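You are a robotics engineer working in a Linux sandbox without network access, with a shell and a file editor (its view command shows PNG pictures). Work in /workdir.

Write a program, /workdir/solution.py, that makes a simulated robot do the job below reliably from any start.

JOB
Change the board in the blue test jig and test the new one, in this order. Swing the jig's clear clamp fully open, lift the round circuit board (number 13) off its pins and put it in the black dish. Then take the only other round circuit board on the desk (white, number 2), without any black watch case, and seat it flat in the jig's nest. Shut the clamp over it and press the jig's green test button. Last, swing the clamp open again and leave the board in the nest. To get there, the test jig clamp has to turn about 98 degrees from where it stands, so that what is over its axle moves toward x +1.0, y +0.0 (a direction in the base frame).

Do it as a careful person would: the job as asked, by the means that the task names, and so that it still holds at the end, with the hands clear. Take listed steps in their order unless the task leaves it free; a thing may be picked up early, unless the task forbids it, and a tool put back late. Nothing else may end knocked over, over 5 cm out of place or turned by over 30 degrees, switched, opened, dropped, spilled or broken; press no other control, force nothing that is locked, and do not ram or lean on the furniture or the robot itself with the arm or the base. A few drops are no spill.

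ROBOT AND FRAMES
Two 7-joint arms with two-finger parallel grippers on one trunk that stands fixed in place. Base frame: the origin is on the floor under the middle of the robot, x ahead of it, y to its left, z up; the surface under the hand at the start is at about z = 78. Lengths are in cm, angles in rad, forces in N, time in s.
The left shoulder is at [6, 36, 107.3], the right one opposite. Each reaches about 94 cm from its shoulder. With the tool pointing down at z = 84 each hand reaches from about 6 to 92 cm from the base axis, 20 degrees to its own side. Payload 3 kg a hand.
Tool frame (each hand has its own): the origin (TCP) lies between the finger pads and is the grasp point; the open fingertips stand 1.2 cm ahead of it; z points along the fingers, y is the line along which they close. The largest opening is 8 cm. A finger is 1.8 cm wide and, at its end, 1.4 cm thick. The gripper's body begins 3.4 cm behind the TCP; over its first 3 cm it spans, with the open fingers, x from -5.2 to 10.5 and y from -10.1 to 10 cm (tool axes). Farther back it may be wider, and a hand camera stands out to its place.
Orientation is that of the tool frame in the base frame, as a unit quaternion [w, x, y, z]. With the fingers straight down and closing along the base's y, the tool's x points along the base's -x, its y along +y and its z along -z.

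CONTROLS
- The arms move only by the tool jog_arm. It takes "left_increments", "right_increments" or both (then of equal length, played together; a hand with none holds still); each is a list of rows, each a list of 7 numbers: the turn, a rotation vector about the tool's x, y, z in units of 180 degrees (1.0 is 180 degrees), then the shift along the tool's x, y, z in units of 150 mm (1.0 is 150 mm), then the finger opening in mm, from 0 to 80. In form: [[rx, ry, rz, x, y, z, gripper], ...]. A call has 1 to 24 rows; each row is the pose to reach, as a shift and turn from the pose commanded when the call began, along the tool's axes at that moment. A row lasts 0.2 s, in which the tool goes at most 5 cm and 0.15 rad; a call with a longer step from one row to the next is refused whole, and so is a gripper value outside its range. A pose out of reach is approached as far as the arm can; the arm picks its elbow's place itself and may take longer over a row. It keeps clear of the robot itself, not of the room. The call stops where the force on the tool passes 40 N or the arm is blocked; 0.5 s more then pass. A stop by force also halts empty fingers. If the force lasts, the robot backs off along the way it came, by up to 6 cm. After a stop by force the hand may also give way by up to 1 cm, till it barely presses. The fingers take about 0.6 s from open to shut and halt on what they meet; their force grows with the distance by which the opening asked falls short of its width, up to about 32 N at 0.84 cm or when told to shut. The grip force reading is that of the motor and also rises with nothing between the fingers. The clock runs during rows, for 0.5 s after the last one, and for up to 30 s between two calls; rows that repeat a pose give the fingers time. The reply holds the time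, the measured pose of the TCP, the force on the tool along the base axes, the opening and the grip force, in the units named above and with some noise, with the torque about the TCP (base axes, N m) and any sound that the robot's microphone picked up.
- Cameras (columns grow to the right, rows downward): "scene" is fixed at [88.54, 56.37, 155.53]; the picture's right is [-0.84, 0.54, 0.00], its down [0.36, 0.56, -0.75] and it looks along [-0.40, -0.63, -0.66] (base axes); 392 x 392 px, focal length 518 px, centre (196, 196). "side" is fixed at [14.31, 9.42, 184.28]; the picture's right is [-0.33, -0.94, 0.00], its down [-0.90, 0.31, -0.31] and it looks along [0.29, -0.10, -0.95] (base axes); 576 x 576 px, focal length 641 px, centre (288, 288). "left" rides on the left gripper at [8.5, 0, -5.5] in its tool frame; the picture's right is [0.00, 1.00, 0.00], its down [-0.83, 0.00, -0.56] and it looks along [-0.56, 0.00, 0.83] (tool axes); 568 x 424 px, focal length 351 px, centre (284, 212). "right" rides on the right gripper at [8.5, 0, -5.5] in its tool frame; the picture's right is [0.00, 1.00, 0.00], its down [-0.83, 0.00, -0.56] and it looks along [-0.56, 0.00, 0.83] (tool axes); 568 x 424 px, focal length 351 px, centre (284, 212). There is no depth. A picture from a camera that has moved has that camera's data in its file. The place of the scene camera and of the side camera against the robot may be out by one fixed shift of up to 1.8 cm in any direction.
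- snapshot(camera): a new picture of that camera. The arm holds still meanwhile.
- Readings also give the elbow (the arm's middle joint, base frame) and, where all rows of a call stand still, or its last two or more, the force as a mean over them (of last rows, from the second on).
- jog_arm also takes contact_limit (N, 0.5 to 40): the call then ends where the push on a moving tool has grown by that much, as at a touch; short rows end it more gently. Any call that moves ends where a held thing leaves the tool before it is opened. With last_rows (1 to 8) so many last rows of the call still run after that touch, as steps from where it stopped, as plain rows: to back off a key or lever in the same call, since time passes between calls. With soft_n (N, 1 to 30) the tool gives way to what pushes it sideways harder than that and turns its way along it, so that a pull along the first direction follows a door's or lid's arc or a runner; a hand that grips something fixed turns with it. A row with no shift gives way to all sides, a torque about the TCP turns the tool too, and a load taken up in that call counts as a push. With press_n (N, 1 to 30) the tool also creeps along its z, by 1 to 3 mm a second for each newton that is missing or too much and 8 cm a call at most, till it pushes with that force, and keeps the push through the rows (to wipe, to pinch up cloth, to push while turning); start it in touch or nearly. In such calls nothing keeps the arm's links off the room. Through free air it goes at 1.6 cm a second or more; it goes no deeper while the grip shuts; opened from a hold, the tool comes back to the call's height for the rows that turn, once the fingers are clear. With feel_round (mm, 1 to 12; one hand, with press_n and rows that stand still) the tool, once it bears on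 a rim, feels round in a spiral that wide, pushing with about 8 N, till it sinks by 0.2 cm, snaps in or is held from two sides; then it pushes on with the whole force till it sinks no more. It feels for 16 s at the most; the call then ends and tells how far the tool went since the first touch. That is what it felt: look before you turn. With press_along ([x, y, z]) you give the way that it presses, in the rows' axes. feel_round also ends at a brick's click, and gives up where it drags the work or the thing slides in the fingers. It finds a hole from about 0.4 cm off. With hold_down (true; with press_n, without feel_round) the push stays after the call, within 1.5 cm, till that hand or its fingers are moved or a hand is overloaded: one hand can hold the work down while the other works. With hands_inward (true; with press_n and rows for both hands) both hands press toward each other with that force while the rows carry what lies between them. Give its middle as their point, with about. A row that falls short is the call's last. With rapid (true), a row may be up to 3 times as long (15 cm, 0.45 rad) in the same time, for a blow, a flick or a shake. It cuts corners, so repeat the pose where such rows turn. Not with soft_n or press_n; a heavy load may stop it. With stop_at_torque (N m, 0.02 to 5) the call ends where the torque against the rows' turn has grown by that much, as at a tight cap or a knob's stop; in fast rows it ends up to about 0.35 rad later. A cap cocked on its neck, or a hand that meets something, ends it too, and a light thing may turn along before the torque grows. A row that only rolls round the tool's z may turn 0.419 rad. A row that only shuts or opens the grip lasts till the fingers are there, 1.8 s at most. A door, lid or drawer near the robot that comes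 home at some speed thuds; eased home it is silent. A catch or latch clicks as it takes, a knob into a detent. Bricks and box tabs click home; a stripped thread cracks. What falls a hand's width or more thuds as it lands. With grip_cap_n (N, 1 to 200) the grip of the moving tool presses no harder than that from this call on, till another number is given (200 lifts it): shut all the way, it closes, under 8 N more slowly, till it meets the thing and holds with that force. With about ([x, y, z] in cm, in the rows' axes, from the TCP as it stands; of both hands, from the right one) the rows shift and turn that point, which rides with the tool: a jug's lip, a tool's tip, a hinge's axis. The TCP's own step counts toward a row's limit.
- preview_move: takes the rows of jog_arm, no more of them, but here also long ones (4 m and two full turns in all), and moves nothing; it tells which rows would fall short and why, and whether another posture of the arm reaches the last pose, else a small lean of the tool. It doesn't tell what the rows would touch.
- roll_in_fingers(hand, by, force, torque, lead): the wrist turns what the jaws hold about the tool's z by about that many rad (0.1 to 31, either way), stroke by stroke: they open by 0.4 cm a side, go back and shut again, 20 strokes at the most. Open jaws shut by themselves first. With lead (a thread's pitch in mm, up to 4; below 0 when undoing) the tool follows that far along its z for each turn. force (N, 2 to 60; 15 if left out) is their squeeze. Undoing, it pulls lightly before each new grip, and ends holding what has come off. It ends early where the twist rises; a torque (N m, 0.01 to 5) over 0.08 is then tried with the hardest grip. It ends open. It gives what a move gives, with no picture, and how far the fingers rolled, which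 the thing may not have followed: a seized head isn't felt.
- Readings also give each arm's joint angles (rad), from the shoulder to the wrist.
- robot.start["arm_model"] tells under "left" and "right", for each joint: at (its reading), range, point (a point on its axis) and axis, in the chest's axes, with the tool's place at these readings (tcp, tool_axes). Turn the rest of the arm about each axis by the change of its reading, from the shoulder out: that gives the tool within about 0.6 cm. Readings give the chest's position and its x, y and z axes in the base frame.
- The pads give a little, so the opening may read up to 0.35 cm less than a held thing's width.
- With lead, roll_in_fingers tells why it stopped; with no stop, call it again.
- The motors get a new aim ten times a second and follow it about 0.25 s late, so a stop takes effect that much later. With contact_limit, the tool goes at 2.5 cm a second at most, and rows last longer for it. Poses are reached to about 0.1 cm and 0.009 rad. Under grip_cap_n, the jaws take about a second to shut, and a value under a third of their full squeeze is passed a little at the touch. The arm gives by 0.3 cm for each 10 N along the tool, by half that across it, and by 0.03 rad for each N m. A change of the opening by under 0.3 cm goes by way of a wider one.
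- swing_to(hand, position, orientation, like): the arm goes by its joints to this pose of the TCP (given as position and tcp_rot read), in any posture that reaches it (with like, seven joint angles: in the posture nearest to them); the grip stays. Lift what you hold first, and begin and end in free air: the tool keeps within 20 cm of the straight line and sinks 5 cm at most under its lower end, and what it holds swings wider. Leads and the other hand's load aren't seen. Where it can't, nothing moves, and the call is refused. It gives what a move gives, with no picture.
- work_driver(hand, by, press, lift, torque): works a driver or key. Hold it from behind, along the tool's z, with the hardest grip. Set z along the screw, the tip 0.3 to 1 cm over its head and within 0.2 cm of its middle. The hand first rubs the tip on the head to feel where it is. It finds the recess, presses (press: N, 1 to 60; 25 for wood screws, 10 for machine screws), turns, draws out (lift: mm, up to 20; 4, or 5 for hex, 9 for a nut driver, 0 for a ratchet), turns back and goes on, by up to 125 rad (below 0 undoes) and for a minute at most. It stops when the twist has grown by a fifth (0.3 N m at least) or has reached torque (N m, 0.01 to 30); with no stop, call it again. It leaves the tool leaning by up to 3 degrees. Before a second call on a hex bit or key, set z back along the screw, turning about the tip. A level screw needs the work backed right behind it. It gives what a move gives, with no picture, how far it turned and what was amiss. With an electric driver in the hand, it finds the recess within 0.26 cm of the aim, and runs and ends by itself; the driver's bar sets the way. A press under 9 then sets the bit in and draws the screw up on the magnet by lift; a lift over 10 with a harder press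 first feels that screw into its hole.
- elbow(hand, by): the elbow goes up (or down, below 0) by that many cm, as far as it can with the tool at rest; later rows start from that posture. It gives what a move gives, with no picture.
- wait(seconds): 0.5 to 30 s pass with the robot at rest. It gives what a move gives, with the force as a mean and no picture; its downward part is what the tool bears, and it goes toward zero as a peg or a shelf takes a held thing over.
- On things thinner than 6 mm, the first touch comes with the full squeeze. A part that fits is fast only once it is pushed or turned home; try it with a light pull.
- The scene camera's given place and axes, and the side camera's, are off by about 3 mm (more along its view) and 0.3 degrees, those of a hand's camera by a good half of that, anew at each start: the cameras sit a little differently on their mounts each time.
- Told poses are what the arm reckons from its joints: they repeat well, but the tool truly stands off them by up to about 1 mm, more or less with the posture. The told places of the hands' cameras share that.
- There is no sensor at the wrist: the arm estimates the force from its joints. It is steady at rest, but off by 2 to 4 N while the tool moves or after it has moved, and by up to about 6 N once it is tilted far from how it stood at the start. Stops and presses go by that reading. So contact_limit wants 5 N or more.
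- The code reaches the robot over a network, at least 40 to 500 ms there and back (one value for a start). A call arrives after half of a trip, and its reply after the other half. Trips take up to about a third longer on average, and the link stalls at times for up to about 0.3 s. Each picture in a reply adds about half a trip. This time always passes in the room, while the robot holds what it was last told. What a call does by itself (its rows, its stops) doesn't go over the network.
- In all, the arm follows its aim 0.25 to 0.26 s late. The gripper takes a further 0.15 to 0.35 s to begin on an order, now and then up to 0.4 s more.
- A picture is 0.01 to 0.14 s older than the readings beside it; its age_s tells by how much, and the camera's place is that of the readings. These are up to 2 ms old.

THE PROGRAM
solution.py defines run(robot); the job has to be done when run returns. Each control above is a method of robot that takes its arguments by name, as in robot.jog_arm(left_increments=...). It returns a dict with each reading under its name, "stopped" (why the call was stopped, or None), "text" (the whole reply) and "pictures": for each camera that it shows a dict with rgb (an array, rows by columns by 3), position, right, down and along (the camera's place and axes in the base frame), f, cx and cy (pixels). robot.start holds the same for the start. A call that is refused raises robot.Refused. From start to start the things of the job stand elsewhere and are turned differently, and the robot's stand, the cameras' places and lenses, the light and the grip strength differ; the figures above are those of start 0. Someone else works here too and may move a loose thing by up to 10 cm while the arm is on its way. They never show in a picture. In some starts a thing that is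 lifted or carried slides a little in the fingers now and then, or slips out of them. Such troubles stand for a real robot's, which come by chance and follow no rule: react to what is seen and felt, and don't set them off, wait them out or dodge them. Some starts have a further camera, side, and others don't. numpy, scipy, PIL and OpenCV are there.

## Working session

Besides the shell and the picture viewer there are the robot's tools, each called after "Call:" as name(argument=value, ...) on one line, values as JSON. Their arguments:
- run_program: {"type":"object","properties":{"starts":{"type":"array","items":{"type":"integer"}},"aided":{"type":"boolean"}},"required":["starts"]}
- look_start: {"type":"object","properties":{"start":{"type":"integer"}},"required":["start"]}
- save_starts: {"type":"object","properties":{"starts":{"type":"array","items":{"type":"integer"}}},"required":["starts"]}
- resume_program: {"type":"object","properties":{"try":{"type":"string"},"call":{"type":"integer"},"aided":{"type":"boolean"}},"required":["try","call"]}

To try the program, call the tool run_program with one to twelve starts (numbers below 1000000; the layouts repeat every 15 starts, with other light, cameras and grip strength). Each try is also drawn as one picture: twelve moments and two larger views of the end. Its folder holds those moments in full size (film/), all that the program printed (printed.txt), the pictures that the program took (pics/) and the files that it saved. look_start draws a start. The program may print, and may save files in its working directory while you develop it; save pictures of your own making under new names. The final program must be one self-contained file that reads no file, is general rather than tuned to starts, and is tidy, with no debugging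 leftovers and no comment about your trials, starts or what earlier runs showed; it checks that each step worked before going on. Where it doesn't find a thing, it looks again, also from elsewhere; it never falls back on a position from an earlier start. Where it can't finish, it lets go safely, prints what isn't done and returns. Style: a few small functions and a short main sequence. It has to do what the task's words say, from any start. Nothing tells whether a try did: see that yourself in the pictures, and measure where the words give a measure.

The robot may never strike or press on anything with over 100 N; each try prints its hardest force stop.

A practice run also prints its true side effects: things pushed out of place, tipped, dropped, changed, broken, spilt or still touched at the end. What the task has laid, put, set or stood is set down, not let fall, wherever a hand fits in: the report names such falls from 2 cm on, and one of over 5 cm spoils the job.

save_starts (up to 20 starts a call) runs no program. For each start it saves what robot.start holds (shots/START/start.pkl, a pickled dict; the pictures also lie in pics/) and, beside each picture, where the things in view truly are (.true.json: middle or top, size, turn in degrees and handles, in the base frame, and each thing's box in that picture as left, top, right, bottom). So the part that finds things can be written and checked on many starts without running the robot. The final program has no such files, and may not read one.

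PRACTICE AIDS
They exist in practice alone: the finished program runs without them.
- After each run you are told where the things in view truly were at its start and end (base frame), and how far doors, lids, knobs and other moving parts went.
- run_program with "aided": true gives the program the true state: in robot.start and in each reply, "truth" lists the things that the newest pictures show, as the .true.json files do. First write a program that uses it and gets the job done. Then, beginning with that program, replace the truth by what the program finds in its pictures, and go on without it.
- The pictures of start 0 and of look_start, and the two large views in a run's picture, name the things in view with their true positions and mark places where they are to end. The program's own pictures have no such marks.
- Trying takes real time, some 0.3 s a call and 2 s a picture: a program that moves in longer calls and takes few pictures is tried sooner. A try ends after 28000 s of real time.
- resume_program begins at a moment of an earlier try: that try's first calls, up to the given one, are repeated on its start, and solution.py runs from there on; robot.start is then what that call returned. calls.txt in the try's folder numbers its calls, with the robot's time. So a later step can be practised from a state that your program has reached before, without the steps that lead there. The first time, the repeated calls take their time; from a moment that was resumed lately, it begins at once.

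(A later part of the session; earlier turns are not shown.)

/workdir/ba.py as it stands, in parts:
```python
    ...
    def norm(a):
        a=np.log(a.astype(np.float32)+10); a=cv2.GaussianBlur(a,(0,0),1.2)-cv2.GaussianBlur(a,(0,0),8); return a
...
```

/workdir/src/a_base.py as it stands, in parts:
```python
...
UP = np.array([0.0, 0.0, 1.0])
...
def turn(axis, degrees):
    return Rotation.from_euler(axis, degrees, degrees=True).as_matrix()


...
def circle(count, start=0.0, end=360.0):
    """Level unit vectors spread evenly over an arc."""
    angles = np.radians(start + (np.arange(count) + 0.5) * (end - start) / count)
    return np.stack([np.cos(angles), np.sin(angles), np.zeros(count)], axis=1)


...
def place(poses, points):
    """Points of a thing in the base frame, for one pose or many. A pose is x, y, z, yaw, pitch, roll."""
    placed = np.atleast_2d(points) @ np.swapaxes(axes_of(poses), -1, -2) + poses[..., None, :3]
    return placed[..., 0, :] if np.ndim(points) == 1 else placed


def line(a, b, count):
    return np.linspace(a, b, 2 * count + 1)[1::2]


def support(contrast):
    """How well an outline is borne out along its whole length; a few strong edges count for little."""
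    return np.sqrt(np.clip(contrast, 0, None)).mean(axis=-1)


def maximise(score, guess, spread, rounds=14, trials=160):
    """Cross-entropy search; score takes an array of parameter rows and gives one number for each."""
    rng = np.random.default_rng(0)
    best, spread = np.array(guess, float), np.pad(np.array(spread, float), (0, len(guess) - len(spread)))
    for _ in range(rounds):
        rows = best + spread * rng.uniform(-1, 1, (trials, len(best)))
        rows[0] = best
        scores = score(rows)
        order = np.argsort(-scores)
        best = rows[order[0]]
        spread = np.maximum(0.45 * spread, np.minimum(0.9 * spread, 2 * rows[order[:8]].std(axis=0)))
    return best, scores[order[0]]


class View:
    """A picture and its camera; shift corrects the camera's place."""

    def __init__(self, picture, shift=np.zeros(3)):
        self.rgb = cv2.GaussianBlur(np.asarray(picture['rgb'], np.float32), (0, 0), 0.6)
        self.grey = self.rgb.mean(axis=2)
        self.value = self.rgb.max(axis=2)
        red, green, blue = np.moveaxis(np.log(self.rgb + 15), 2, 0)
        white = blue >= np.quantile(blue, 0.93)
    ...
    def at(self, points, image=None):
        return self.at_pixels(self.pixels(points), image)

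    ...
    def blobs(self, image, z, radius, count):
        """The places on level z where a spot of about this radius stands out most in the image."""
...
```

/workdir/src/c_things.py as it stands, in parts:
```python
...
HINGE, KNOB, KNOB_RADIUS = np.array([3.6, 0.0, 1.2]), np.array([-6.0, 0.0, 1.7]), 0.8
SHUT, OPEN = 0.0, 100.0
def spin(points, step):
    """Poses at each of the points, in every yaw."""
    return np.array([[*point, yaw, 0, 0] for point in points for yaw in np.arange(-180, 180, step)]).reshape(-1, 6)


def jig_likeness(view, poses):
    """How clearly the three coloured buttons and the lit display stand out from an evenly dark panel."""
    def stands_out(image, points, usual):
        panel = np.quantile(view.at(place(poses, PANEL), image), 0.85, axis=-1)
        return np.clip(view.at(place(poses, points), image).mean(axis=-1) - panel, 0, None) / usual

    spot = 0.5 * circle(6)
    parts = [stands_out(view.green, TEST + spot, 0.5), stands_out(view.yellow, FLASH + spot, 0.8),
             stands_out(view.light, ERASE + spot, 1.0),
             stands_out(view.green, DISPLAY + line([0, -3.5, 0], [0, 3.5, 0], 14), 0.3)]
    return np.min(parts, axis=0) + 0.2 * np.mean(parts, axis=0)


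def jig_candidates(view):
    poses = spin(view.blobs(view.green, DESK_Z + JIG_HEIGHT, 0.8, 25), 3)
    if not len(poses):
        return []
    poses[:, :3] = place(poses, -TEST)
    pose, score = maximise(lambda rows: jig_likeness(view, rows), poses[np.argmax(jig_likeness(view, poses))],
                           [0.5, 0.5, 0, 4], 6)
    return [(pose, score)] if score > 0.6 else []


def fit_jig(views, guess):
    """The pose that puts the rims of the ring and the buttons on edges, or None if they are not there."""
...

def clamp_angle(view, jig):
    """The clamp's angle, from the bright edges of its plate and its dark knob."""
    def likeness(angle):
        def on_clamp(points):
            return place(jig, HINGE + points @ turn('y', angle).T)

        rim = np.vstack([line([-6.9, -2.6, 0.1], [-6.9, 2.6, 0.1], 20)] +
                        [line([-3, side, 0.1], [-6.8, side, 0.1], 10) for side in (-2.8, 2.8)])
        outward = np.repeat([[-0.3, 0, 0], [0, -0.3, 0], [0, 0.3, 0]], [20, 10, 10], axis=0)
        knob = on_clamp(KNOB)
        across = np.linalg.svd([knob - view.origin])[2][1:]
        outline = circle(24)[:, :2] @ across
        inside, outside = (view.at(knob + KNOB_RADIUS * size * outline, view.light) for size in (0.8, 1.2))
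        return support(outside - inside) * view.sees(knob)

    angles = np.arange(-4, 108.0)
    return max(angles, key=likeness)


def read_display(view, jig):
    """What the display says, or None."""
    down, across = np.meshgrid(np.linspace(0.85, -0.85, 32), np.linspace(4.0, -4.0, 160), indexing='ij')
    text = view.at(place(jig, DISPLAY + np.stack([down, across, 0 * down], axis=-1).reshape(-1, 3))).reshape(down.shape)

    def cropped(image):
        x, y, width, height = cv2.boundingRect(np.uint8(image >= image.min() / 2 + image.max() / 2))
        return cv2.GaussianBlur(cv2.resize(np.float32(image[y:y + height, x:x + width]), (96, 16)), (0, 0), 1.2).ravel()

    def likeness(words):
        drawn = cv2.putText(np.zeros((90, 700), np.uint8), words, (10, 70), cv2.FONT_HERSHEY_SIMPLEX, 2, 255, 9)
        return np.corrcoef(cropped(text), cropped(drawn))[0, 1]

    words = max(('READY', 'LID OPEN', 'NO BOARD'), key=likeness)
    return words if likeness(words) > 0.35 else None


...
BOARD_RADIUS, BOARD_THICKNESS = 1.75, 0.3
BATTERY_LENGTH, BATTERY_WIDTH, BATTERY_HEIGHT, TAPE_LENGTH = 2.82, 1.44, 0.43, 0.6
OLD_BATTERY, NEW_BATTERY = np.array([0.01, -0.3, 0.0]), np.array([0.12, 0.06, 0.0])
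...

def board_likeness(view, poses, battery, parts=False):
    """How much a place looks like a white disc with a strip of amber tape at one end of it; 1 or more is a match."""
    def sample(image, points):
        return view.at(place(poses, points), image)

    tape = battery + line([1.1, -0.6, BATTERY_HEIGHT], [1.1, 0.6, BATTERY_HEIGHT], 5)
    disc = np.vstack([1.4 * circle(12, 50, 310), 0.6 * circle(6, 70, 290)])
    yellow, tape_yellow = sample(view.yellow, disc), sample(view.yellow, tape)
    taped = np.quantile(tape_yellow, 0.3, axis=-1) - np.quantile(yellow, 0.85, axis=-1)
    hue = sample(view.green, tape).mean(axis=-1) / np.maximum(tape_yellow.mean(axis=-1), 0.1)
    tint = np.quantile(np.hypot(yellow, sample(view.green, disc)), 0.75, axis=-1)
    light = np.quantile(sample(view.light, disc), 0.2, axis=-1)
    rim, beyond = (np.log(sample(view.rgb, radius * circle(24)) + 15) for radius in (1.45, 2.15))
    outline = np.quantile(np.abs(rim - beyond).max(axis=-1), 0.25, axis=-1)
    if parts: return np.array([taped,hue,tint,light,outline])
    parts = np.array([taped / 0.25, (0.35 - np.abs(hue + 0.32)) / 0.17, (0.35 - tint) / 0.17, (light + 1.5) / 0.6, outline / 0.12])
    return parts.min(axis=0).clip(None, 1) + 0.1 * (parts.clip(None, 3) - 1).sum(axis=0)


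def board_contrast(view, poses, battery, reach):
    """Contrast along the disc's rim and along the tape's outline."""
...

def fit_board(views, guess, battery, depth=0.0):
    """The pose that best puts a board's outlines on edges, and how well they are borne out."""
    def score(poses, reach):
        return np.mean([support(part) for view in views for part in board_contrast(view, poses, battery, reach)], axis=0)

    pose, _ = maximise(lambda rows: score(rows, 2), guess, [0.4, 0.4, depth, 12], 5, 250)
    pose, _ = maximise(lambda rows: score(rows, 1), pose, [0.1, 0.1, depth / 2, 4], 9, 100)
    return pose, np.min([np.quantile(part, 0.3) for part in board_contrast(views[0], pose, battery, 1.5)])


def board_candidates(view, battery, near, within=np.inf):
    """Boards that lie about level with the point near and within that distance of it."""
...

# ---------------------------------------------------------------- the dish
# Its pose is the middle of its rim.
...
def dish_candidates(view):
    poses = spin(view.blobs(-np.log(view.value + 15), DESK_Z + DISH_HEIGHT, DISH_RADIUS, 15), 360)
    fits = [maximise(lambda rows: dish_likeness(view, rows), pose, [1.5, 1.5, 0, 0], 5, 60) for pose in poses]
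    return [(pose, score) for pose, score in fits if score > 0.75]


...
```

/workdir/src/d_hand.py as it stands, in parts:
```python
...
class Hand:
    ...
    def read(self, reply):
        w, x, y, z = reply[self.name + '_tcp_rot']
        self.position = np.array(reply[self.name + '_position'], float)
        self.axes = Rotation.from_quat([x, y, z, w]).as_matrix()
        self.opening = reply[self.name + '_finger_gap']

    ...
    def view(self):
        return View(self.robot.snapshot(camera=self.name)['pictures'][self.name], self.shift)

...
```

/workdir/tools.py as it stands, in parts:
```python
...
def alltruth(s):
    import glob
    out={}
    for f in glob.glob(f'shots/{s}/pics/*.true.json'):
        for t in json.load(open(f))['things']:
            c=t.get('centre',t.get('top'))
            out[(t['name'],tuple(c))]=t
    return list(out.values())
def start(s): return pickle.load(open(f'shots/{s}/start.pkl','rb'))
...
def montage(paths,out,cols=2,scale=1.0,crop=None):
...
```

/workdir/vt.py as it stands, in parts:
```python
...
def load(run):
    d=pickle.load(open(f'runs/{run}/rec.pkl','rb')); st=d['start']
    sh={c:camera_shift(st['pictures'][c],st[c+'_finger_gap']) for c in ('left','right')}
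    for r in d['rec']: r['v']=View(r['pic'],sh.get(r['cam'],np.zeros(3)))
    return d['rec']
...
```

```bash
cd /workdir && cat src/d_hand.py src/e_job.py src/z_dev.py; cat vt.py tools.py t9.py; ls
```

```text
# ---------------------------------------------------------------- the hands

LEAN = 18.0
FINGER_EDGE = np.array([0.9, 0.0, 1.2])
TRAVEL_Z = DESK_Z + 17.0


class Unfinished(Exception):
    """The job cannot go on."""


def leaning(yaw, lean):
    """Tool axes with the fingers down and the wrist leaning back from the heading yaw, toward the camera."""
    return turn('z', yaw) @ turn('y', -lean) @ DOWN


class Hand:
    def __init__(self, robot, name):
        self.robot, self.name = robot, name
        self.read(robot.start)
        self.gap = min(self.opening, 8.0)
        self.shift = camera_shift(robot.start['pictures'][name], self.opening)

    def read(self, reply):
        w, x, y, z = reply[self.name + '_tcp_rot']
        self.position = np.array(reply[self.name + '_position'], float)
        self.axes = Rotation.from_quat([x, y, z, w]).as_matrix()
        self.opening = reply[self.name + '_finger_gap']

    def follow(self, poses, **options):
        """Goes through the poses, one row each; tells whether nothing stopped the hand."""
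        for first in range(0, len(poses), 24):
            rows = [[*Rotation.from_matrix(self.axes.T @ axes).as_rotvec() / np.pi,
                     *(position - self.position) @ self.axes / 15, 10 * self.gap]
                    for position, axes in poses[first:first + 24]]
            reply = self.robot.jog_arm(**{self.name + '_increments': np.array(rows).tolist()}, **options)
            self.read(reply)
            if reply['stopped']:
                return False
        return True

    def move(self, position, axes=None, step=3.5, rest=2, **options):
        """Goes in a straight line and rests there; tells whether the hand got there."""
        swing = Rotation.from_matrix(np.eye(3) if axes is None else self.axes.T @ axes).as_rotvec()
        count = int(max(np.linalg.norm(position - self.position) / step, np.linalg.norm(swing) / 0.12)) + 1
        poses = [(self.position + share * (position - self.position), self.axes @ Rotation.from_rotvec(share * swing).as_matrix())
                 for share in np.minimum(np.arange(1, count + rest + 1) / count, 1)]
        return self.follow(poses, **options) and np.linalg.norm(position - self.position) < 0.7

    def settle(self, position, axes, within=0.03):
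        """Moves, and corrects what the arm falls short by."""
        for _ in range(4):
            if not self.move(position, axes, step=1.5):
                return False
            if np.linalg.norm(position - self.position) < within:
                break
        return True

    def travel(self, position, axes, height=TRAVEL_Z):
        """Goes up, across and down."""
        if np.linalg.norm((position - self.position)[:2]) > 8:
            if self.position[2] < height - 0.5:
                self.move(np.append(self.position[:2], height), rest=0)
            if position[2] < height - 0.5:
                self.move(np.append(position[:2], height), axes, rest=0)
        return self.move(position, axes)

    def grip(self, gap, **options):
        """Sets the fingers and waits till they stand still."""
        self.gap = gap
        for _ in range(4):
            before = self.opening
            self.move(self.position, rest=3, **options)
            if abs(self.opening - gap) < 0.08 or abs(self.opening - before) < 0.03:
                break

    def view(self):
        return View(self.robot.snapshot(camera=self.name)['pictures'][self.name], self.shift)

    def look(self, target, yaw, elevation, distance):
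        """A picture of the target, taken along the heading yaw."""
        axes = leaning(yaw, 56 - elevation)
        self.travel(target - axes @ (CAMERA_PLACE + distance * CAMERA_AXES[2]), axes)
        return self.view()

    def park(self):
        side = 1 if self.name == 'left' else -1
        self.travel(np.array([48.0, 36.0 * side, DESK_Z + 28]), DOWN)


def run(robot):
    L,R=Hand(robot,'left'),Hand(robot,'right')
    R.park()
    best=lambda c:max(c,key=lambda x:x[1])[0]
    jig=best([c for n,p in robot.start['pictures'].items() for c in jig_candidates(View(p))])
    def look_jig(H,jig,el=61):
        v=H.look(place(jig,[-0.5,-1.5,0]),jig[3],el,22); jig=fit_jig([v],best(jig_candidates(v)))
        a=clamp_angle(v,jig); print('jig',jig,a,read_display(v,jig),T('test jig nest'),T('test jig clamp')); return jig,a,v
    def swing(jig,a0,a1):
        def pose(a):
            ax=leaning(jig[3],15-0.25*a)
            return place(jig,HINGE+turn('y',a)@KNOB)-0.35*ax[:,2],ax
        p,ax=pose(a0); L.gap=3.5
        L.travel(p+4*UP,ax); L.settle(p,ax,0.1); L.grip(0,grip_cap_n=4); print('knob',L.opening)
        L.follow([pose(a) for a in np.r_[np.linspace(a0,a1,23)[1:],a1,a1]]); print('knob',L.opening)
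        L.grip(3.0); L.move(L.position+5*UP); L.gap=8
    jig,a,v=look_jig(L,jig); swing(jig,a,101)
    jig,a,v=look_jig(L,jig)
    old,sc=max(board_candidates(v,OLD_BATTERY,jig,3),key=lambda c:c[1]); print('old',old,sc)
    ax=leaning(old[3]-90,LEAN); p=place(old,OLD_BATTERY+[0,0.62,0.15])-ax@FINGER_EDGE
    L.gap=3.8; L.travel(p+3.5*UP,ax); v=L.view(); print(fit_board([v],old,OLD_BATTERY))
    L.settle(p+0.8*UP,ax); print(L.move(p,ax,step=0.2,contact_limit=7),L.position-p); L.grip(0,grip_cap_n=15); print(L.opening)
    off=L.position-old[:3]
    L.move(L.position+3.5*UP,step=0.7); L.view()
    views=[View(robot.snapshot(camera=c)['pictures'][c]) for c in ('scene','side')]
    dish=best([c for v in views for c in dish_candidates(v)]); print('dish',dish,T('parts dish'))
    L.move(dish[:3]+off+[0,0,5.5]); dish,sc=fit_dish(L.view(),best(dish_candidates(L.view()))); print('dish',dish,sc)
    L.move(dish[:3]+off+[0,0,0.5]); L.view()
    print(L.move(dish[:3]+off+[0,0,-0.85],step=0.2,contact_limit=6),L.position-off,T('circuit board')); L.view()
    L.grip(L.opening+0.4); L.move(L.position+4*UP); L.gap=8
    v=L.look(dish[:3],0,72,20); print('in dish',board_candidates(v,OLD_BATTERY,dish[:3]-1.7*UP,4),T('circuit board'))
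    L.park()
    v=R.look(np.array([70,-20,79.]),0,65,33); new=best(board_candidates(v,NEW_BATTERY,79.4*UP))
    v1=R.look(new[:3],new[3]-180,72,18); new=best(board_candidates(v1,NEW_BATTERY,new,3))
    v2=R.look(new[:3],new[3]-180+45,60,17); new,sc=fit_board([v1,v2],new,NEW_BATTERY,0.6); print('new',new,sc,T('circuit board'))
    ax=leaning(new[3]-180,LEAN); p=place(new,[-0.1,NEW_BATTERY[1],0.15])-ax@FINGER_EDGE
    R.gap=2.3; R.travel(p+3.5*UP,ax); v=R.view(); print(fit_board([v],new,NEW_BATTERY))
    R.settle(p+0.8*UP,ax); print(R.move(p,ax,step=0.2,contact_limit=7),R.position-p); R.view(); R.grip(0,grip_cap_n=15); print(R.opening); R.view()
    off=(new[:3]-R.position)@R.axes; print('off',off)
    R.move(R.position+7.5*UP,step=1); R.view()
    ax=leaning(jig[3],LEAN)
    R.move(place(jig,[-11,-3,3])-ax@off,ax,rest=3); R.view()
    R.move(place(jig,[-5,0,7])-ax@off,ax,rest=3); v1=R.view()
    R.move(place(jig,[0,0,4])-ax@off,ax,rest=3); v2=R.view()
    jig=fit_jig([v1,v2],jig); print('jig',jig)
    R.settle(place(jig,[0,0,1.5])-ax@off,ax); R.view()
    R.settle(place(jig,[0,0,0.5])-ax@off,ax); R.view(); print(R.position+R.axes@off-jig[:3],T('circuit board'))
    R.move(place(jig,[0,0,0.05])-ax@off,ax,step=0.15); R.view(); print(R.position+R.axes@off-jig[:3],T('circuit board'))
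    R.grip(R.opening+0.5); R.view(); print(T('circuit board')); R.move(R.position+4*UP,step=1); R.view(); R.gap=8
    look_jig(R,jig,55)
    R.park()
    jig,a,v=look_jig(L,jig); swing(jig,a,-1.5)
    jig,a,v=look_jig(L,jig)
    L.gap=0; ax=leaning(jig[3],0); p=place(jig,TEST)+1.2*UP
    L.travel(p+4*UP,ax); L.settle(p+0.5*UP,ax,0.1); print(L.move(p-0.45*UP,step=0.12,contact_limit=9),L.position-p,T('test jig test button'))
    L.move(p+3*UP); 
    for i in range(6): L.look(place(jig,[-2,-1.5,0]),jig[3],68,21)


import pickle, time
REC=[]; TRUTH=[None]
np.set_printoptions(precision=2,suppress=True,linewidth=200)
def T(name,key='centre'):
    return [(t.get(key,t.get('top')),t.get('yaw'),t.get('tilt',t.get('now'))) for t in (TRUTH[0] or []) if t['name']==name]
class Spy:
    def __init__(s,robot): s.r=robot; s.start=robot.start; s.Refused=robot.Refused; s.last=robot.start
    def jog_arm(s,**k):
        r=s.r.jog_arm(**k); s.last=r; TRUTH[0]=r.get('truth')
        if r['stopped']: print('   [stop t=%.0f]'%r['clock'],r['stopped'][:90])
        for l in r['text'].split('\n'):
            if l.startswith('heard') or 'short' in l[:200]: print('   [t=%.0f]'%r['clock'],l[:120])
        return r
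    def snapshot(s,camera):
        import sys
        r=s.r.snapshot(camera=camera); TRUTH[0]=r.get('truth')
        f=sys._getframe(1); tag=[]
        while f and len(tag)<5: tag.append(f.f_code.co_name); f=f.f_back
        REC.append(dict(pic=r['pictures'][camera],cam=camera,truth=r.get('truth'),tag='<'.join(t for t in tag if t not in('view','look','run','<module>')),
            last={k:v for k,v in s.last.items() if k not in('pictures','text','truth','arm_model')}))
        return r
    def __getattr__(s,n): return getattr(s.r,n)
_run=run
def run(robot):
    try: _run(Spy(robot))
    finally: pickle.dump(dict(rec=REC,start={k:v for k,v in robot.start.items()}),open('rec.pkl','wb'))
from tools import *
import glob
for f in sorted(glob.glob('src/[a-c]_*.py')): exec(open(f).read())
def show(view,pts=(),centre=None,half=60,scale=6,g=0.6):
    im=gamma(np.clip(view.rgb,0,255),g)
    c=np.round(view.pixels(np.array(centre,float))).astype(int)
    M=np.array([[scale,0,(half-c[0])*scale],[0,scale,(half-c[1])*scale]],float)
    im=cv2.warpAffine(im,M,(2*half*scale,)*2,flags=cv2.INTER_CUBIC)
    for k,P in enumerate(pts):
        col=[(0,255,0),(255,0,255),(0,255,255),(255,255,0),(255,0,0)][k%5]
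        for q in view.pixels(np.array(P,float).reshape(-1,3)):
            q=M@[q[0],q[1],1]; cv2.circle(im,(int(q[0]*8),int(q[1]*8)),10,col,-1,cv2.LINE_AA,3)
    return im
def topview(view,centre,half=3,s=0.012,yaw=0,g=0.6):
    n=int(2*half/s); u,v=np.meshgrid((np.arange(n)-n/2)*s,(np.arange(n)-n/2)*s)
    X=np.array(centre,float)+u[...,None]*heading(yaw)-v[...,None]*heading(yaw+90)
    uv=view.pixels(X).astype(np.float32)
    return gamma(np.clip(cv2.remap(view.rgb,uv,None,cv2.INTER_CUBIC),0,255),g)
def load(run):
    d=pickle.load(open(f'runs/{run}/rec.pkl','rb')); st=d['start']
    sh={c:camera_shift(st['pictures'][c],st[c+'_finger_gap']) for c in ('left','right')}
    for r in d['rec']: r['v']=View(r['pic'],sh.get(r['cam'],np.zeros(3)))
    return d['rec']
def tr(r,name): return [t for t in r['truth'] if t['name']==name]
np.set_printoptions(precision=2,suppress=True,linewidth=200)
import json,pickle,numpy as np,cv2
def truth(s):
    return json.load(open(f'shots/{s}/pics/000_scene.true.json'))['things']
def alltruth(s):
    import glob
    out={}
    for f in glob.glob(f'shots/{s}/pics/*.true.json'):
        for t in json.load(open(f))['things']:
            c=t.get('centre',t.get('top'))
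            out[(t['name'],tuple(c))]=t
    return list(out.values())
def start(s): return pickle.load(open(f'shots/{s}/start.pkl','rb'))
def loadpic(path):
    p=json.load(open(path.replace('.png','.json')))
    for k in ('position','right','down','along'): p[k]=np.array(p[k])
    p['rgb']=cv2.imread(path)[...,::-1].copy()
    return p
def montage(paths,out,cols=2,scale=1.0,crop=None):
    ims=[]
    for p in paths:
        im=cv2.imread(p) if isinstance(p,str) else p[...,::-1].copy()
        if crop: im=im[crop[1]:crop[3],crop[0]:crop[2]]
        im=cv2.resize(im,None,fx=scale,fy=scale,interpolation=cv2.INTER_CUBIC if scale>1 else cv2.INTER_AREA)
        if isinstance(p,str): cv2.putText(im,'/'.join(p.split('/')[-3::2]),(3,12),0,0.4,(0,255,255),1)
        ims.append(im)
    h=max(i.shape[0] for i in ims); w=max(i.shape[1] for i in ims)
    ims=[np.pad(i,((0,h-i.shape[0]),(0,w-i.shape[1]),(0,0))) for i in ims]
    while len(ims)%cols: ims.append(np.zeros_like(ims[0]))
    cv2.imwrite(out,np.vstack([np.hstack(ims[i:i+cols]) for i in range(0,len(ims),cols)]))
def proj(p,X):
    d=np.asarray(X,float)-p['position']; z=d@p['along']
    return np.stack([p['cx']+p['f']*(d@p['right'])/z, p['cy']+p['f']*(d@p['down'])/z],-1)
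def ortho(p,o,a,b,n=600,s=0.04):
    u,v=np.meshgrid((np.arange(n)-n/2)*s,(np.arange(n)-n/2)*s)
    X=np.array(o,float)+u[...,None]*np.array(a,float)+v[...,None]*np.array(b,float)
    uv=(proj(p,X)-0.5).astype(np.float32)
    return cv2.remap(p['rgb'],uv[...,0],uv[...,1],cv2.INTER_CUBIC)
def grid(im,s,step=1.0,col=(0,255,255)):
    im=im.copy(); n=im.shape[0]; o=im.copy()
    k=int(n/2*s/step)
    for i in range(-k,k+1):
        c=int(round(n/2+i*step/s)); cc=(255,0,0) if i==0 else col
        cv2.line(o,(c,0),(c,n),cc,1); cv2.line(o,(0,c),(n,c),cc,1)
    return cv2.addWeighted(im,0.75,o,0.25,0)
def gamma(im,g=0.6): return (255*(im/255.)**g).astype(np.uint8)
def rec(run): return pickle.load(open(f'runs/{run}/rec.pkl','rb'))
from vt import *
def parts(view,jig,angle):
    on=lambda P: place(jig,HINGE+P@turn('y',angle).T)
    E=[(line([-6.9,-2.6,0],[-6.9,2.6,0],20),[0,1,0])]+[(line([-2.5,s,0],[-6.7,s,0],10),[1,0,0]) for s in(-2.8,2.8)]
    out=[]
    for P,d in E:
        X=on(P); n=np.cross(X-view.origin,X[-1]-X[0]); n*=0.33/np.linalg.norm(n,axis=1,keepdims=True)
        out.append(view.at(X,view.light)-np.maximum(view.at(X+n,view.light),view.at(X-n,view.light)))
    knob=on(KNOB); across=np.linalg.svd([knob-view.origin])[2][1:]; o=circle(24)[:,:2]@across
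    i,u=(view.at(knob+KNOB_RADIUS*s*o,view.light) for s in(0.8,1.2))
    return support(out[0]),support(np.r_[out[1],out[2]]),support(u-i)
A=np.arange(-4,108,.5); ims=[]
data=[(r['v'],r) for r in load('013_start0') if r['cam']!='scene']
for run,s in [('010_start0',0),('009_start1',1),('009_start3',3),('009_start9',9)]:
    sh={c:camera_shift(start(s)['pictures'][c],8.0) for c in ('left','right')}
    data+=[(View(r['pic'],sh[r['cam']]),r) for i,r in enumerate(rec(run)) if i in(0,5,8,24)]
for v,r in data:
    c=jig_candidates(v)
    if not c or not tr(r,'test jig clamp'): continue
    j=fit_jig([v],c[0][0])
    if j is None: continue
    S=np.array([parts(v,j,a) for a in A]); t=tr(r,'test jig clamp')[0]['now']; tot=S.sum(1); b=A[tot.argmax()]
    print(r['cam'],t,A[S.argmax(0)],S.max(0),'sum',b,'%.2f second %.2f'%(tot.max(),tot[abs(A-b)>8].max()))
    on=lambda P: place(j,HINGE+np.array(P)@turn('y',t).T)
    ims.append(show(v,[on([[x,y,z] for x in(-6.9,-3) for y in(-2.8,2.8) for z in(-.2,.2)]),on([KNOB])],on([-5,0,0]),half=80,scale=2.4))
montage(ims[:12],'pics/m.png',4)
# camera vs tool consistency
R=load('013_start0')
for cam in('left','right'):
    o=[]
    for r in R:
        if r['cam']==cam:
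            l=r['last']; w,x,y,z=l[cam+'_tcp_rot']; Aa=Rotation.from_quat([x,y,z,w]).as_matrix(); o.append((r['pic']['position']-np.array(l[cam+'_position']))@Aa)
    print(cam,np.mean(o,0),np.std(o,0)*100)
__pycache__
b.sh
ba.pkl
ba.py
base.py
e1.py
e_job_v1.py
fing.py
kin.py
pics
runs
shots
solution.py
src
start0
t1.py
t2.py
t3.py
t4.py
t5.py
t5b.py
t6.py
t7.py
t8.py
t9.py
tools.py
vt.py
```

```bash
cd /workdir && sed -i 's/half=80,scale=2.4/half=80,scale=2/' t9.py && time python3 t9.py; ls runs
```

```text
left 0.0 [ 1.5 -2.5 -1. ] [0.91 0.86 0.87] sum -1.0 2.44 second 0.83
left 100.0 [101.  107.5  96. ] [0.86 0.34 0.89] sum 99.5 1.89 second 1.33
right 100.0 [26.5 43.  73. ] [0.58 0.28 0.81] sum 100.0 1.25 second 1.07
right 100.0 [100.  42.  99.] [0.93 0.35 0.85] sum 101.5 2.02 second 1.28
left 100.0 [100.5  50.   96. ] [0.91 0.33 0.86] sum 99.0 1.88 second 1.45
left 0.1 [ 2.  -2.5 -0.5] [1.01 0.83 0.84] sum -1.0 2.43 second 0.78
left 0.1 [ 2.  -4.  -0.5] [1.06 0.85 0.77] sum 0.0 2.38 second 0.88
left 0.1 [ 2.  -4.  -0.5] [1.05 0.87 0.76] sum 0.0 2.38 second 0.91
left 0.1 [ 2.  -4.  -0.5] [1.06 0.88 0.75] sum 0.5 2.39 second 0.88
left 0.1 [ 2. -4.  0.] [1.06 0.87 0.75] sum 0.5 2.39 second 0.87
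left 0.1 [ 2.  -4.  -0.5] [1.09 0.85 0.77] sum 0.5 2.38 second 0.92
left 0.1 [ 2.  -4.  -0.5] [1.07 0.92 0.78] sum 0.0 2.47 second 0.95
left 0.0 [ 2.5 -2.5  1.5] [1.07 0.78 0.62] sum 1.5 2.29 second 1.11
left 5.7 [7.5 3.  6. ] [1.02 0.9  0.81] sum 4.5 2.48 second 1.02
left 0.0 [ 2.  -0.5  1. ] [1.11 0.87 0.54] sum 1.0 2.37 second 0.99
left 100.0 [ 99.   51.5 105. ] [0.98 0.37 0.88] sum 105.5 2.03 second 1.73
left 100.0 [ 47.  103.5  94. ] [0.88 0.66 0.72] sum 102.0 2.01 second 1.58
right 100.0 [101.   24.5 104.5] [1.05 0.31 0.85] sum 104.0 2.02 second 1.71
left 0.0 [ 1. -2.  1.] [1.09 0.93 0.53] sum 0.0 2.51 second 1.00
left 100.0 [ 28.   29.5 105.5] [0.52 0.3  0.9 ] sum 97.0 1.39 second 1.37
left 100.0 [ 99. 104.  93.] [0.8  0.53 0.62] sum 98.5 1.69 second 0.99
right 100.0 [ 29.5  31.5 103.5] [0.51 0.31 0.76] sum 104.0 1.15 second 1.06
left 0.0 [ 1.5 -0.5  1. ] [1.15 0.86 0.51] sum 1.0 2.44 second 0.98
left 100.0 [ 28.   29.  105.5] [0.56 0.34 0.88] sum 105.5 1.62 second 1.33
left 100.0 [ 99.  105.5  93.5] [0.89 0.65 0.72] sum 99.0 2.01 second 1.36
right 100.0 [ 29.   31.5 103.5] [0.54 0.32 0.76] sum 103.5 1.39 second 1.00
left [ 8.54  0.03 -5.53] [1.53 1.29 1.81]
right [ 8.51 -0.08 -5.41] [3.92 1.7  2.47]
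002_start0
003_start0
004_start0
005_start0
006_start0
007_start0
008_start0
009_start0
009_start1
009_start3
009_start9
010_start0
011_start0
012_start0
013_start0
014_start0
real	0m12.631s
user	0m11.980s
sys	0m0.936s
```

```bash
cd /workdir && python3 -c "
from tools import *
for s in range(15):
    T=alltruth(s)
    print(s,'side' in start(s)['pictures'],[(t['name'][:9],t.get('centre',t.get('top')),t.get('yaw')) for t in T if t['name'] in('circuit board','test jig nest','parts dish')])
for t in alltruth(0): print({k:v for k,v in t.items() if k in('name','centre','top','size','yaw')})
"
```

```text
0 True [('circuit b', [66.7, 11.5, 82.5], -90.0), ('parts dis', [30.3, -4.6, 79.2], 9.0), ('circuit b', [74.6, -20.7, 79.5], -90.0), ('test jig ', [66.7, 11.5, 82.0], -90.0)]
1 True [('circuit b', [66.7, 21.5, 82.5], -90.0), ('parts dis', [43.0, 21.2, 79.2], 41.0), ('circuit b', [74.6, -10.7, 79.5], -90.0), ('test jig ', [66.7, 21.5, 82.0], -90.0)]
2 True [('circuit b', [66.7, 16.5, 82.5], -90.0), ('parts dis', [31.1, 1.1, 79.2], -106.0), ('circuit b', [74.6, -15.7, 79.5], -90.0), ('test jig ', [66.7, 16.5, 82.0], -90.0)]
3 True [('circuit b', [66.7, 16.5, 82.5], -90.0), ('parts dis', [40.5, 25.8, 79.2], -58.0), ('circuit b', [74.6, -15.7, 79.5], -90.0), ('test jig ', [66.7, 16.5, 82.0], -90.0)]
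4 True [('circuit b', [66.7, 16.5, 82.5], -90.0), ('parts dis', [26.1, -13.3, 79.2], -78.0), ('circuit b', [74.6, -15.7, 79.5], -90.0), ('test jig ', [66.7, 16.5, 82.0], -90.0)]
5 True [('circuit b', [66.7, 16.5, 82.5], -90.0), ('parts dis', [32.1, -3.7, 79.2], 106.0), ('circuit b', [74.6, -15.7, 79.5], -90.0), ('test jig ', [66.7, 16.5, 82.0], -90.0)]
6 True [('circuit b', [66.7, 11.5, 82.5], -90.0), ('parts dis', [28.3, 1.9, 79.2], -88.0), ('circuit b', [74.6, -20.7, 79.5], -90.0), ('test jig ', [66.7, 11.5, 82.0], -90.0)]
7 True [('circuit b', [66.7, 11.5, 82.5], -90.0), ('parts dis', [42.0, 19.2, 79.2], 65.0), ('circuit b', [74.6, -20.7, 79.5], -90.0), ('test jig ', [66.7, 11.5, 82.0], -90.0)]
8 True [('circuit b', [66.7, 11.5, 82.5], -90.0), ('parts dis', [35.8, -7.3, 79.2], 108.0), ('circuit b', [74.6, -20.7, 79.5], -90.0), ('test jig ', [66.7, 11.5, 82.0], -90.0)]
9 True [('circuit b', [71.7, 16.5, 82.5], -90.0), ('parts dis', [34.0, 7.3, 79.2], -147.0), ('circuit b', [79.6, -15.7, 79.5], -90.0), ('test jig ', [71.7, 16.5, 82.0], -90.0)]
10 True [('circuit b', [66.7, 16.5, 82.5], -90.0), ('parts dis', [35.0, 28.1, 79.2], 123.0), ('circuit b', [74.6, -15.7, 79.5], -90.0), ('test jig ', [66.7, 16.5, 82.0], -90.0)]
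11 True [('circuit b', [66.7, 16.5, 82.5], -90.0), ('parts dis', [36.8, -5.6, 79.2], -107.0), ('circuit b', [74.6, -15.7, 79.5], -90.0), ('test jig ', [66.7, 16.5, 82.0], -90.0)]
12 True [('circuit b', [66.7, 16.5, 82.5], -90.0), ('parts dis', [31.6, -4.8, 79.2], -26.0), ('circuit b', [74.6, -15.7, 79.5], -90.0), ('test jig ', [66.7, 16.5, 82.0], -90.0)]
13 True [('circuit b', [66.7, 11.5, 82.5], -90.0), ('parts dis', [36.5, -1.1, 79.2], -23.0), ('circuit b', [74.6, -20.7, 79.5], -90.0), ('test jig ', [66.7, 11.5, 82.0], -90.0)]
14 True [('circuit b', [66.7, 16.5, 82.5], -90.0), ('parts dis', [41.4, 20.1, 79.2], 67.0), ('circuit b', [74.6, -15.7, 79.5], -90.0), ('test jig ', [66.7, 16.5, 82.0], -90.0)]
{'name': 'test jig clamp', 'centre': [66.7, 11.5, 83.7]}
{'name': 'circuit board', 'centre': [66.7, 11.5, 82.5], 'size': [3.5, 3.5, 0.8], 'yaw': -90.0}
{'name': 'parts dish', 'centre': [30.3, -4.6, 79.2], 'size': [8.9, 8.7, 2.4], 'yaw': 9.0}
{'name': 'circuit board', 'centre': [74.6, -20.7, 79.5], 'size': [3.5, 3.5, 0.8], 'yaw': -90.0}
{'name': 'test jig nest', 'top': [66.7, 11.5, 82.0], 'size': [4.1, 4.1], 'yaw': -90.0}
{'name': 'test jig test button', 'centre': [58.4, 8.5, 82.1]}
{'name': 'charger power switch', 'centre': [53.7, 39.9, 81.7]}
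{'name': 'charger', 'centre': [56.5, 31.5, 79.7], 'size': [25.0, 12.5, 3.4], 'yaw': -90.0}
{'name': 'wristwatch', 'centre': [67.1, -20.2, 80.2], 'size': [5.8, 2.8, 4.3], 'yaw': -90.0}
{'name': 'test jig flash button', 'centre': [58.4, 12.9, 82.1]}
{'name': 'first part of the stud strap', 'centre': [68.2, -16.7, 79.6]}
{'name': 'first part of the holed strap', 'centre': [69.4, -22.8, 79.6]}
{'name': 'twin-tip probe', 'centre': [68.0, 34.9, 78.6], 'size': [12.3, 1.8, 1.2], 'yaw': -90.0}
{'name': 'second part of the stud strap', 'centre': [70.2, -15.5, 79.1]}
{'name': 'second part of the holed strap', 'centre': [71.4, -21.8, 79.2]}
{'name': 'third part of the holed strap', 'centre': [72.6, -19.7, 79.0]}
```

View /workdir/start0/pics/000_side.png

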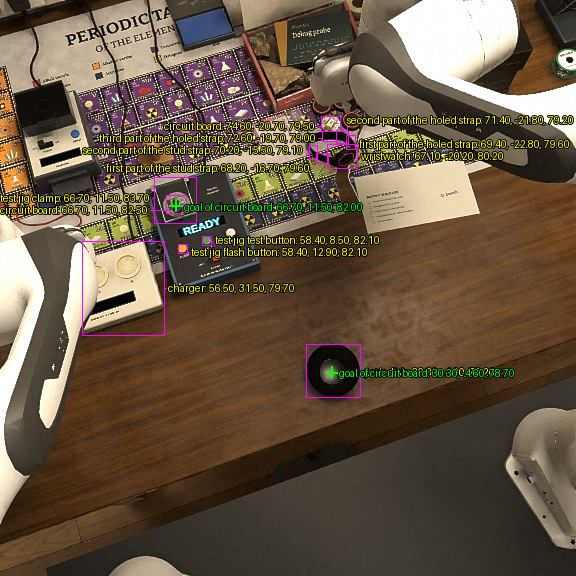

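```bash
cd /workdir && cat > t10.py <<'EOF'
from vt import *
import time
# fixed-camera / start-picture leads for the new board
for s in range(15):
    st=start(s); T=[t for t in alltruth(s) if t['name']=='circuit board' and t['centre'][2]<81][0]['centre']
    out=[]
    for c in('side','scene'):
        t0=time.time(); v=View(st['pictures'][c]); C=sorted(board_candidates(v,NEW_BATTERY,79.0*UP),key=lambda c:-c[1])
        out.append((c,[('%.1f'%np.linalg.norm((p[:2]-T[:2])),'%.2f'%sc) for p,sc in C],'%.1fs'%(time.time()-t0)))
    print(s,out)
R=load('013_start0')
for i,r in enumerate(R): print(i,r['cam'],r['tag'],np.array(r['last'][r['cam']+'_position']) if r['cam'] in('left','right') else '')
EOF
python3 t10.py
```

```text
0 [('side', [('0.9', '0.39')], '0.8s'), ('scene', [('2.8', '0.37')], '0.8s')]
1 [('side', [('1.7', '0.34')], '0.8s'), ('scene', [('0.7', '0.29')], '0.8s')]
2 [('side', [('1.8', '0.30')], '0.8s'), ('scene', [('2.4', '0.31')], '0.8s')]
3 [('side', [('0.9', '0.37')], '0.8s'), ('scene', [('0.5', '0.25')], '0.8s')]
4 [('side', [('0.6', '0.23')], '0.8s'), ('scene', [('0.3', '0.44'), ('26.8', '0.13')], '0.8s')]
5 [('side', [], '0.8s'), ('scene', [('0.8', '0.36')], '0.8s')]
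6 [('side', [('0.2', '0.43'), ('31.8', '0.25')], '0.8s'), ('scene', [('0.9', '0.41')], '0.8s')]
7 [('side', [('0.9', '0.21')], '0.8s'), ('scene', [('2.2', '0.36')], '0.8s')]
8 [('side', [('0.6', '0.42'), ('32.1', '0.30')], '0.9s'), ('scene', [('0.1', '0.42')], '0.8s')]
9 [('side', [('0.3', '0.37')], '0.8s'), ('scene', [('1.1', '0.46')], '0.8s')]
10 [('side', [('0.6', '0.47')], '0.8s'), ('scene', [('0.3', '0.39')], '0.8s')]
11 [('side', [('0.2', '0.33')], '0.9s'), ('scene', [('0.4', '0.17')], '0.9s')]
12 [('side', [('0.5', '0.30')], '0.8s'), ('scene', [('0.8', '0.24')], '0.8s')]
13 [('side', [('0.5', '0.43')], '0.9s'), ('scene', [('1.0', '0.23')], '0.9s')]
14 [('side', [('0.4', '0.33'), ('0.9', '0.18')], '0.8s'), ('scene', [('0.6', '0.39'), ('59.5', '0.15')], '0.8s')]
0 left look_jig [62.84 10.65 95.49]
1 left look_jig [63.44 10.17 95.39]
2 left _run_code [66.9  11.68 87.47]
3 left _run_code [66.91 11.7  87.49]
4 scene _run_code<_run_module_as_main 
5 side _run_code<_run_module_as_main 
6 left _run_code [30.37 -3.75 87.42]
7 left _run_code [30.37 -3.75 87.42]
8 left _run_code [30.34 -4.52 82.4 ]
9 left _run_code [30.35 -4.52 81.08]
10 left  [30.58 -4.51 91.76]
11 right  [ 63.38 -20.   102.04]
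12 right  [ 75.41 -21.57  88.87]
13 right  [ 74.13 -20.74  88.04]
14 right _run_code [ 74.95 -21.24  84.49]
15 right _run_code [ 74.97 -21.26  80.91]
16 right _run_code [ 74.98 -21.25  80.92]
17 right _run_code [ 74.95 -21.27  88.43]
18 right _run_code [56.32  8.55 87.05]
19 right _run_code [62.27 11.59 90.94]
20 right _run_code [67.27 11.66 88.02]
21 right _run_code [67.35 11.39 85.32]
22 right _run_code [67.37 11.35 84.32]
23 right _run_code [67.38 11.38 83.9 ]
24 right _run_code [67.41 11.34 83.84]
25 right _run_code [67.37 11.4  87.78]
26 right look_jig [62.09  9.91 94.87]
27 left look_jig [63.34  9.8  95.17]
28 left look_jig [63.53 10.14 95.51]
29 left  [63.78 10.31 94.76]
30 left  [63.82 10.43 94.77]
31 left  [63.83 10.34 94.7 ]
32 left  [63.82 10.34 94.7 ]
33 left  [63.81 10.34 94.78]
34 left  [63.79 10.5  94.66]
```

```bash
cd /workdir && cp -r src src_v1 && python3 - <<'EOF'
import re
p='src/a_base.py'; s=open(p).read()
old=s[s.index('def maximise'):s.index('class View')]
new='''def maximise(score, guess, spread, rounds=14, trials=160):
    """Cross-entropy search; score gives one number for each row of parameters.

    spread is the reach of each of the first parameters, or rows that tell the directions to search in."""
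    rng = np.random.default_rng(0)
    ways = np.diag(spread) if np.ndim(spread) == 1 else np.array(spread)
    ways = np.pad(ways, ((0, 0), (0, len(guess) - ways.shape[1])))
    best, reach = np.array(guess, float), np.ones(len(ways))
    for _ in range(rounds):
        steps = reach * rng.uniform(-1, 1, (trials, len(ways)))
        steps[0] = 0
        scores = score(best + steps @ ways)
        order = np.argsort(-scores)
        best = best + steps[order[0]] @ ways
        reach = np.clip(2 * steps[order[:8]].std(axis=0), 0.45 * reach, 0.9 * reach)
    return best, scores[order[0]]


'''
s=s.replace(old,new); open(p,'w').write(s)

p='src/c_things.py'; s=open(p).read()
old=s[s.index('def clamp_angle'):s.index('def read_display')]
new='''def clamp_angle(view, jig):
    """The clamp's angle, from the bright edges of its clear plate and the outline of its dark knob."""
    def likeness(angle):
        def ridge(a, b):
            points = place(jig, HINGE + line(a, b, 20) @ turn('y', angle).T)
            aside = np.cross(points - view.origin, points[-1] - points[0])
            aside *= 0.33 / np.linalg.norm(aside, axis=1, keepdims=True)
            left, middle, right = (view.at(points + side * aside, view.light) for side in (-1, 0, 1))
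            return support(middle - np.maximum(left, right))

        knob = place(jig, HINGE + turn('y', angle) @ KNOB)
        outline = KNOB_RADIUS * circle(24)[:, :2] @ np.linalg.svd([knob - view.origin])[2][1:]
        inside, outside = (view.at(knob + size * outline, view.light) for size in (0.8, 1.2))
        sides = np.mean([ridge([-2.5, y, 0], [-6.7, y, 0]) for y in (-2.8, 2.8)])
        return ridge([-6.9, -2.6, 0], [-6.9, 2.6, 0]) + sides + support(outside - inside)

    return max(np.arange(-4, 108, 0.5), key=likeness)


'''
s=s.replace(old,new)
s=s.replace("def board_likeness(view, poses, battery, parts=False):","def board_likeness(view, poses, battery):")
s=s.replace("    if parts: return np.array([taped,hue,tint,light,outline])\n","")
old=s[s.index('def fit_board'):s.index('# ---------------------------------------------------------------- the dish')]
new='''def fit_board(views, guess, battery, ways):
    """The pose, searched for in the given ways, that best puts a board's outlines on edges."""
    def score(poses, reach):
        return np.mean([support(part) for view in views for part in board_contrast(view, poses, battery, reach)], axis=0)

    pose, _ = maximise(lambda rows: score(rows, 2), guess, ways, 5, 300)
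    return maximise(lambda rows: score(rows, 1), pose, 0.3 * np.array(ways), 11, 120)[0]


def board_evidence(view, pose, battery):
    """How well the weaker of a board's two outlines is borne out."""
    return min(np.quantile(part, 0.3) for part in board_contrast(view, pose, battery, 1.5))


def lying(view, pose, depth):
    """The ways in which a level board may differ from a guess: across the picture, along the line of sight, in yaw."""
    ray = (pose[:3] - view.origin) / np.linalg.norm(pose[:3] - view.origin)
    return [[0.4, 0, 0, 0], [0, 0.4, 0, 0], [*depth * ray, 0], [0, 0, 0, 12]]


def board_candidates(view, battery, near, within=np.inf):
    """Boards that lie about level with the point near and within that distance of it."""
    tapes = view.blobs(view.yellow, near[2] + BATTERY_HEIGHT, 0.55, 2000)
    poses = spin(tapes[np.linalg.norm(tapes - near[:3], axis=1) < within + BOARD_RADIUS][:400], 15)
    if not len(poses):
        return []
    poses[:, :3] = place(poses, -battery - [1.1, 0, BATTERY_HEIGHT])
    scores = board_likeness(view, poses, battery).reshape(-1, 24)
    best = poses.reshape(-1, 24, 6)[np.arange(len(scores)), scores.argmax(axis=1)][np.argsort(-scores.max(axis=1))[:24]]
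    rough = [maximise(lambda rows: board_likeness(view, rows, battery), pose, [0.3, 0.3, 0, 15], 4, 60) for pose in best]
    fits = [fit_board([view], pose, battery, lying(view, pose, 1.0))
            for pose, score in sorted(rough, key=lambda fit: -fit[1])[:8] if score > 0.7]
    return ranked([(pose, board_evidence(view, pose, battery)) for pose in fits], 0.12)


'''
s=s.replace(old,new)
s=s.replace('''    return [(pose, score)] if score > 0.6 else []''','''    return ranked([(pose, score)], 0.6)''')
s=s.replace('''    return [(pose, score) for pose, score in fits if score > 0.75]''','''    return ranked(fits, 0.75)''')
s=s.replace('''def jig_likeness''','''def ranked(fits, least):
    """The poses that score more than least, the best first."""
    return [pose for pose, score in sorted(fits, key=lambda fit: -fit[1]) if score > least]


def jig_likeness''')
s=s.replace("('READY', 'LID OPEN', 'NO BOARD')","('READY', 'LID OPEN', 'NO BOARD', 'TEST 2', 'PASS', 'FAIL')")
open(p,'w').write(s)
EOF
cat > t11.py <<'EOF'
from vt import *
R=load('013_start0')
import time
for i in (0,1,26,27,28,29,30,31,32,33,34):
    v=R[i]['v']; j=fit_jig([v],jig_candidates(v)[0]); print(i,j,clamp_angle(v,j),read_display(v,j))
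g=np.array([74.6,-20.7,79.35,132,0,0])
for i in (11,12,13,14,15,16):
    v=R[i]['v']; t=time.time(); c=board_candidates(v,NEW_BATTERY,g,3); 
    p=fit_board([v],g,NEW_BATTERY,lying(v,g,1.0)); print(i,c[:1],p,'%.2f %.2f'%(board_evidence(v,p,NEW_BATTERY),board_likeness(v,p,NEW_BATTERY)),time.time()-t)
montage([np.clip(R[i]['v'].rgb,0,255).astype(np.uint8) for i in (14,15,20,22)],'pics/m.png',2)
EOF
python3 t11.py
```

```text
0 [66.71 11.66 82.44  0.15  0.    0.  ] -1.0 READY
1 [66.71 11.67 82.45  0.23  0.    0.  ] 99.5 LID OPEN
26 [66.77 11.39 82.28 -0.08  0.    0.  ] 100.0 LID OPEN
27 [66.7  11.68 82.45  0.27  0.    0.  ] 99.5 LID OPEN
28 [66.55 11.94 82.44  1.37  0.    0.  ] -1.0 READY
29 [66.46 11.66 82.44  2.53  0.    0.  ] 0.0 TEST 2
30 [66.47 11.65 82.46  2.45  0.    0.  ] 0.0 FAIL
31 [66.46 11.66 82.43  2.46  0.    0.  ] 0.5 FAIL
32 [66.46 11.66 82.42  2.46  0.    0.  ] 0.5 FAIL
33 [66.46 11.66 82.45  2.46  0.    0.  ] 0.5 FAIL
34 [66.44 11.67 82.46  2.52  0.    0.  ] 0.0 FAIL
11 [array([ 74.06, -20.76,  80.39, 132.43,   0.  ,   0.  ])] [ 74.09 -20.75  80.35 132.44   0.     0.  ] 0.40 1.56 0.3873322010040283
12 [array([ 74.61, -20.74,  79.49, 134.22,   0.  ,   0.  ])] [ 74.61 -20.74  79.48 134.25   0.     0.  ] 0.44 1.25 0.294954776763916
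13 [array([ 74.57, -20.77,  79.46, 131.84,   0.  ,   0.  ])] [ 74.57 -20.77  79.46 131.83   0.     0.  ] 0.29 1.11 0.35808444023132324
14 [array([ 74.57, -20.72,  79.41, 135.47,   0.  ,   0.  ])] [ 74.57 -20.73  79.4  135.38   0.     0.  ] 0.12 1.09 0.3163735866546631
15 [] [ 74.54 -20.6   79.44 135.37   0.     0.  ] 0.01 0.26 0.24372029304504395
16 [] [ 74.5  -20.63  79.46 136.93   0.     0.  ] 0.02 0.20 0.17095112800598145
```

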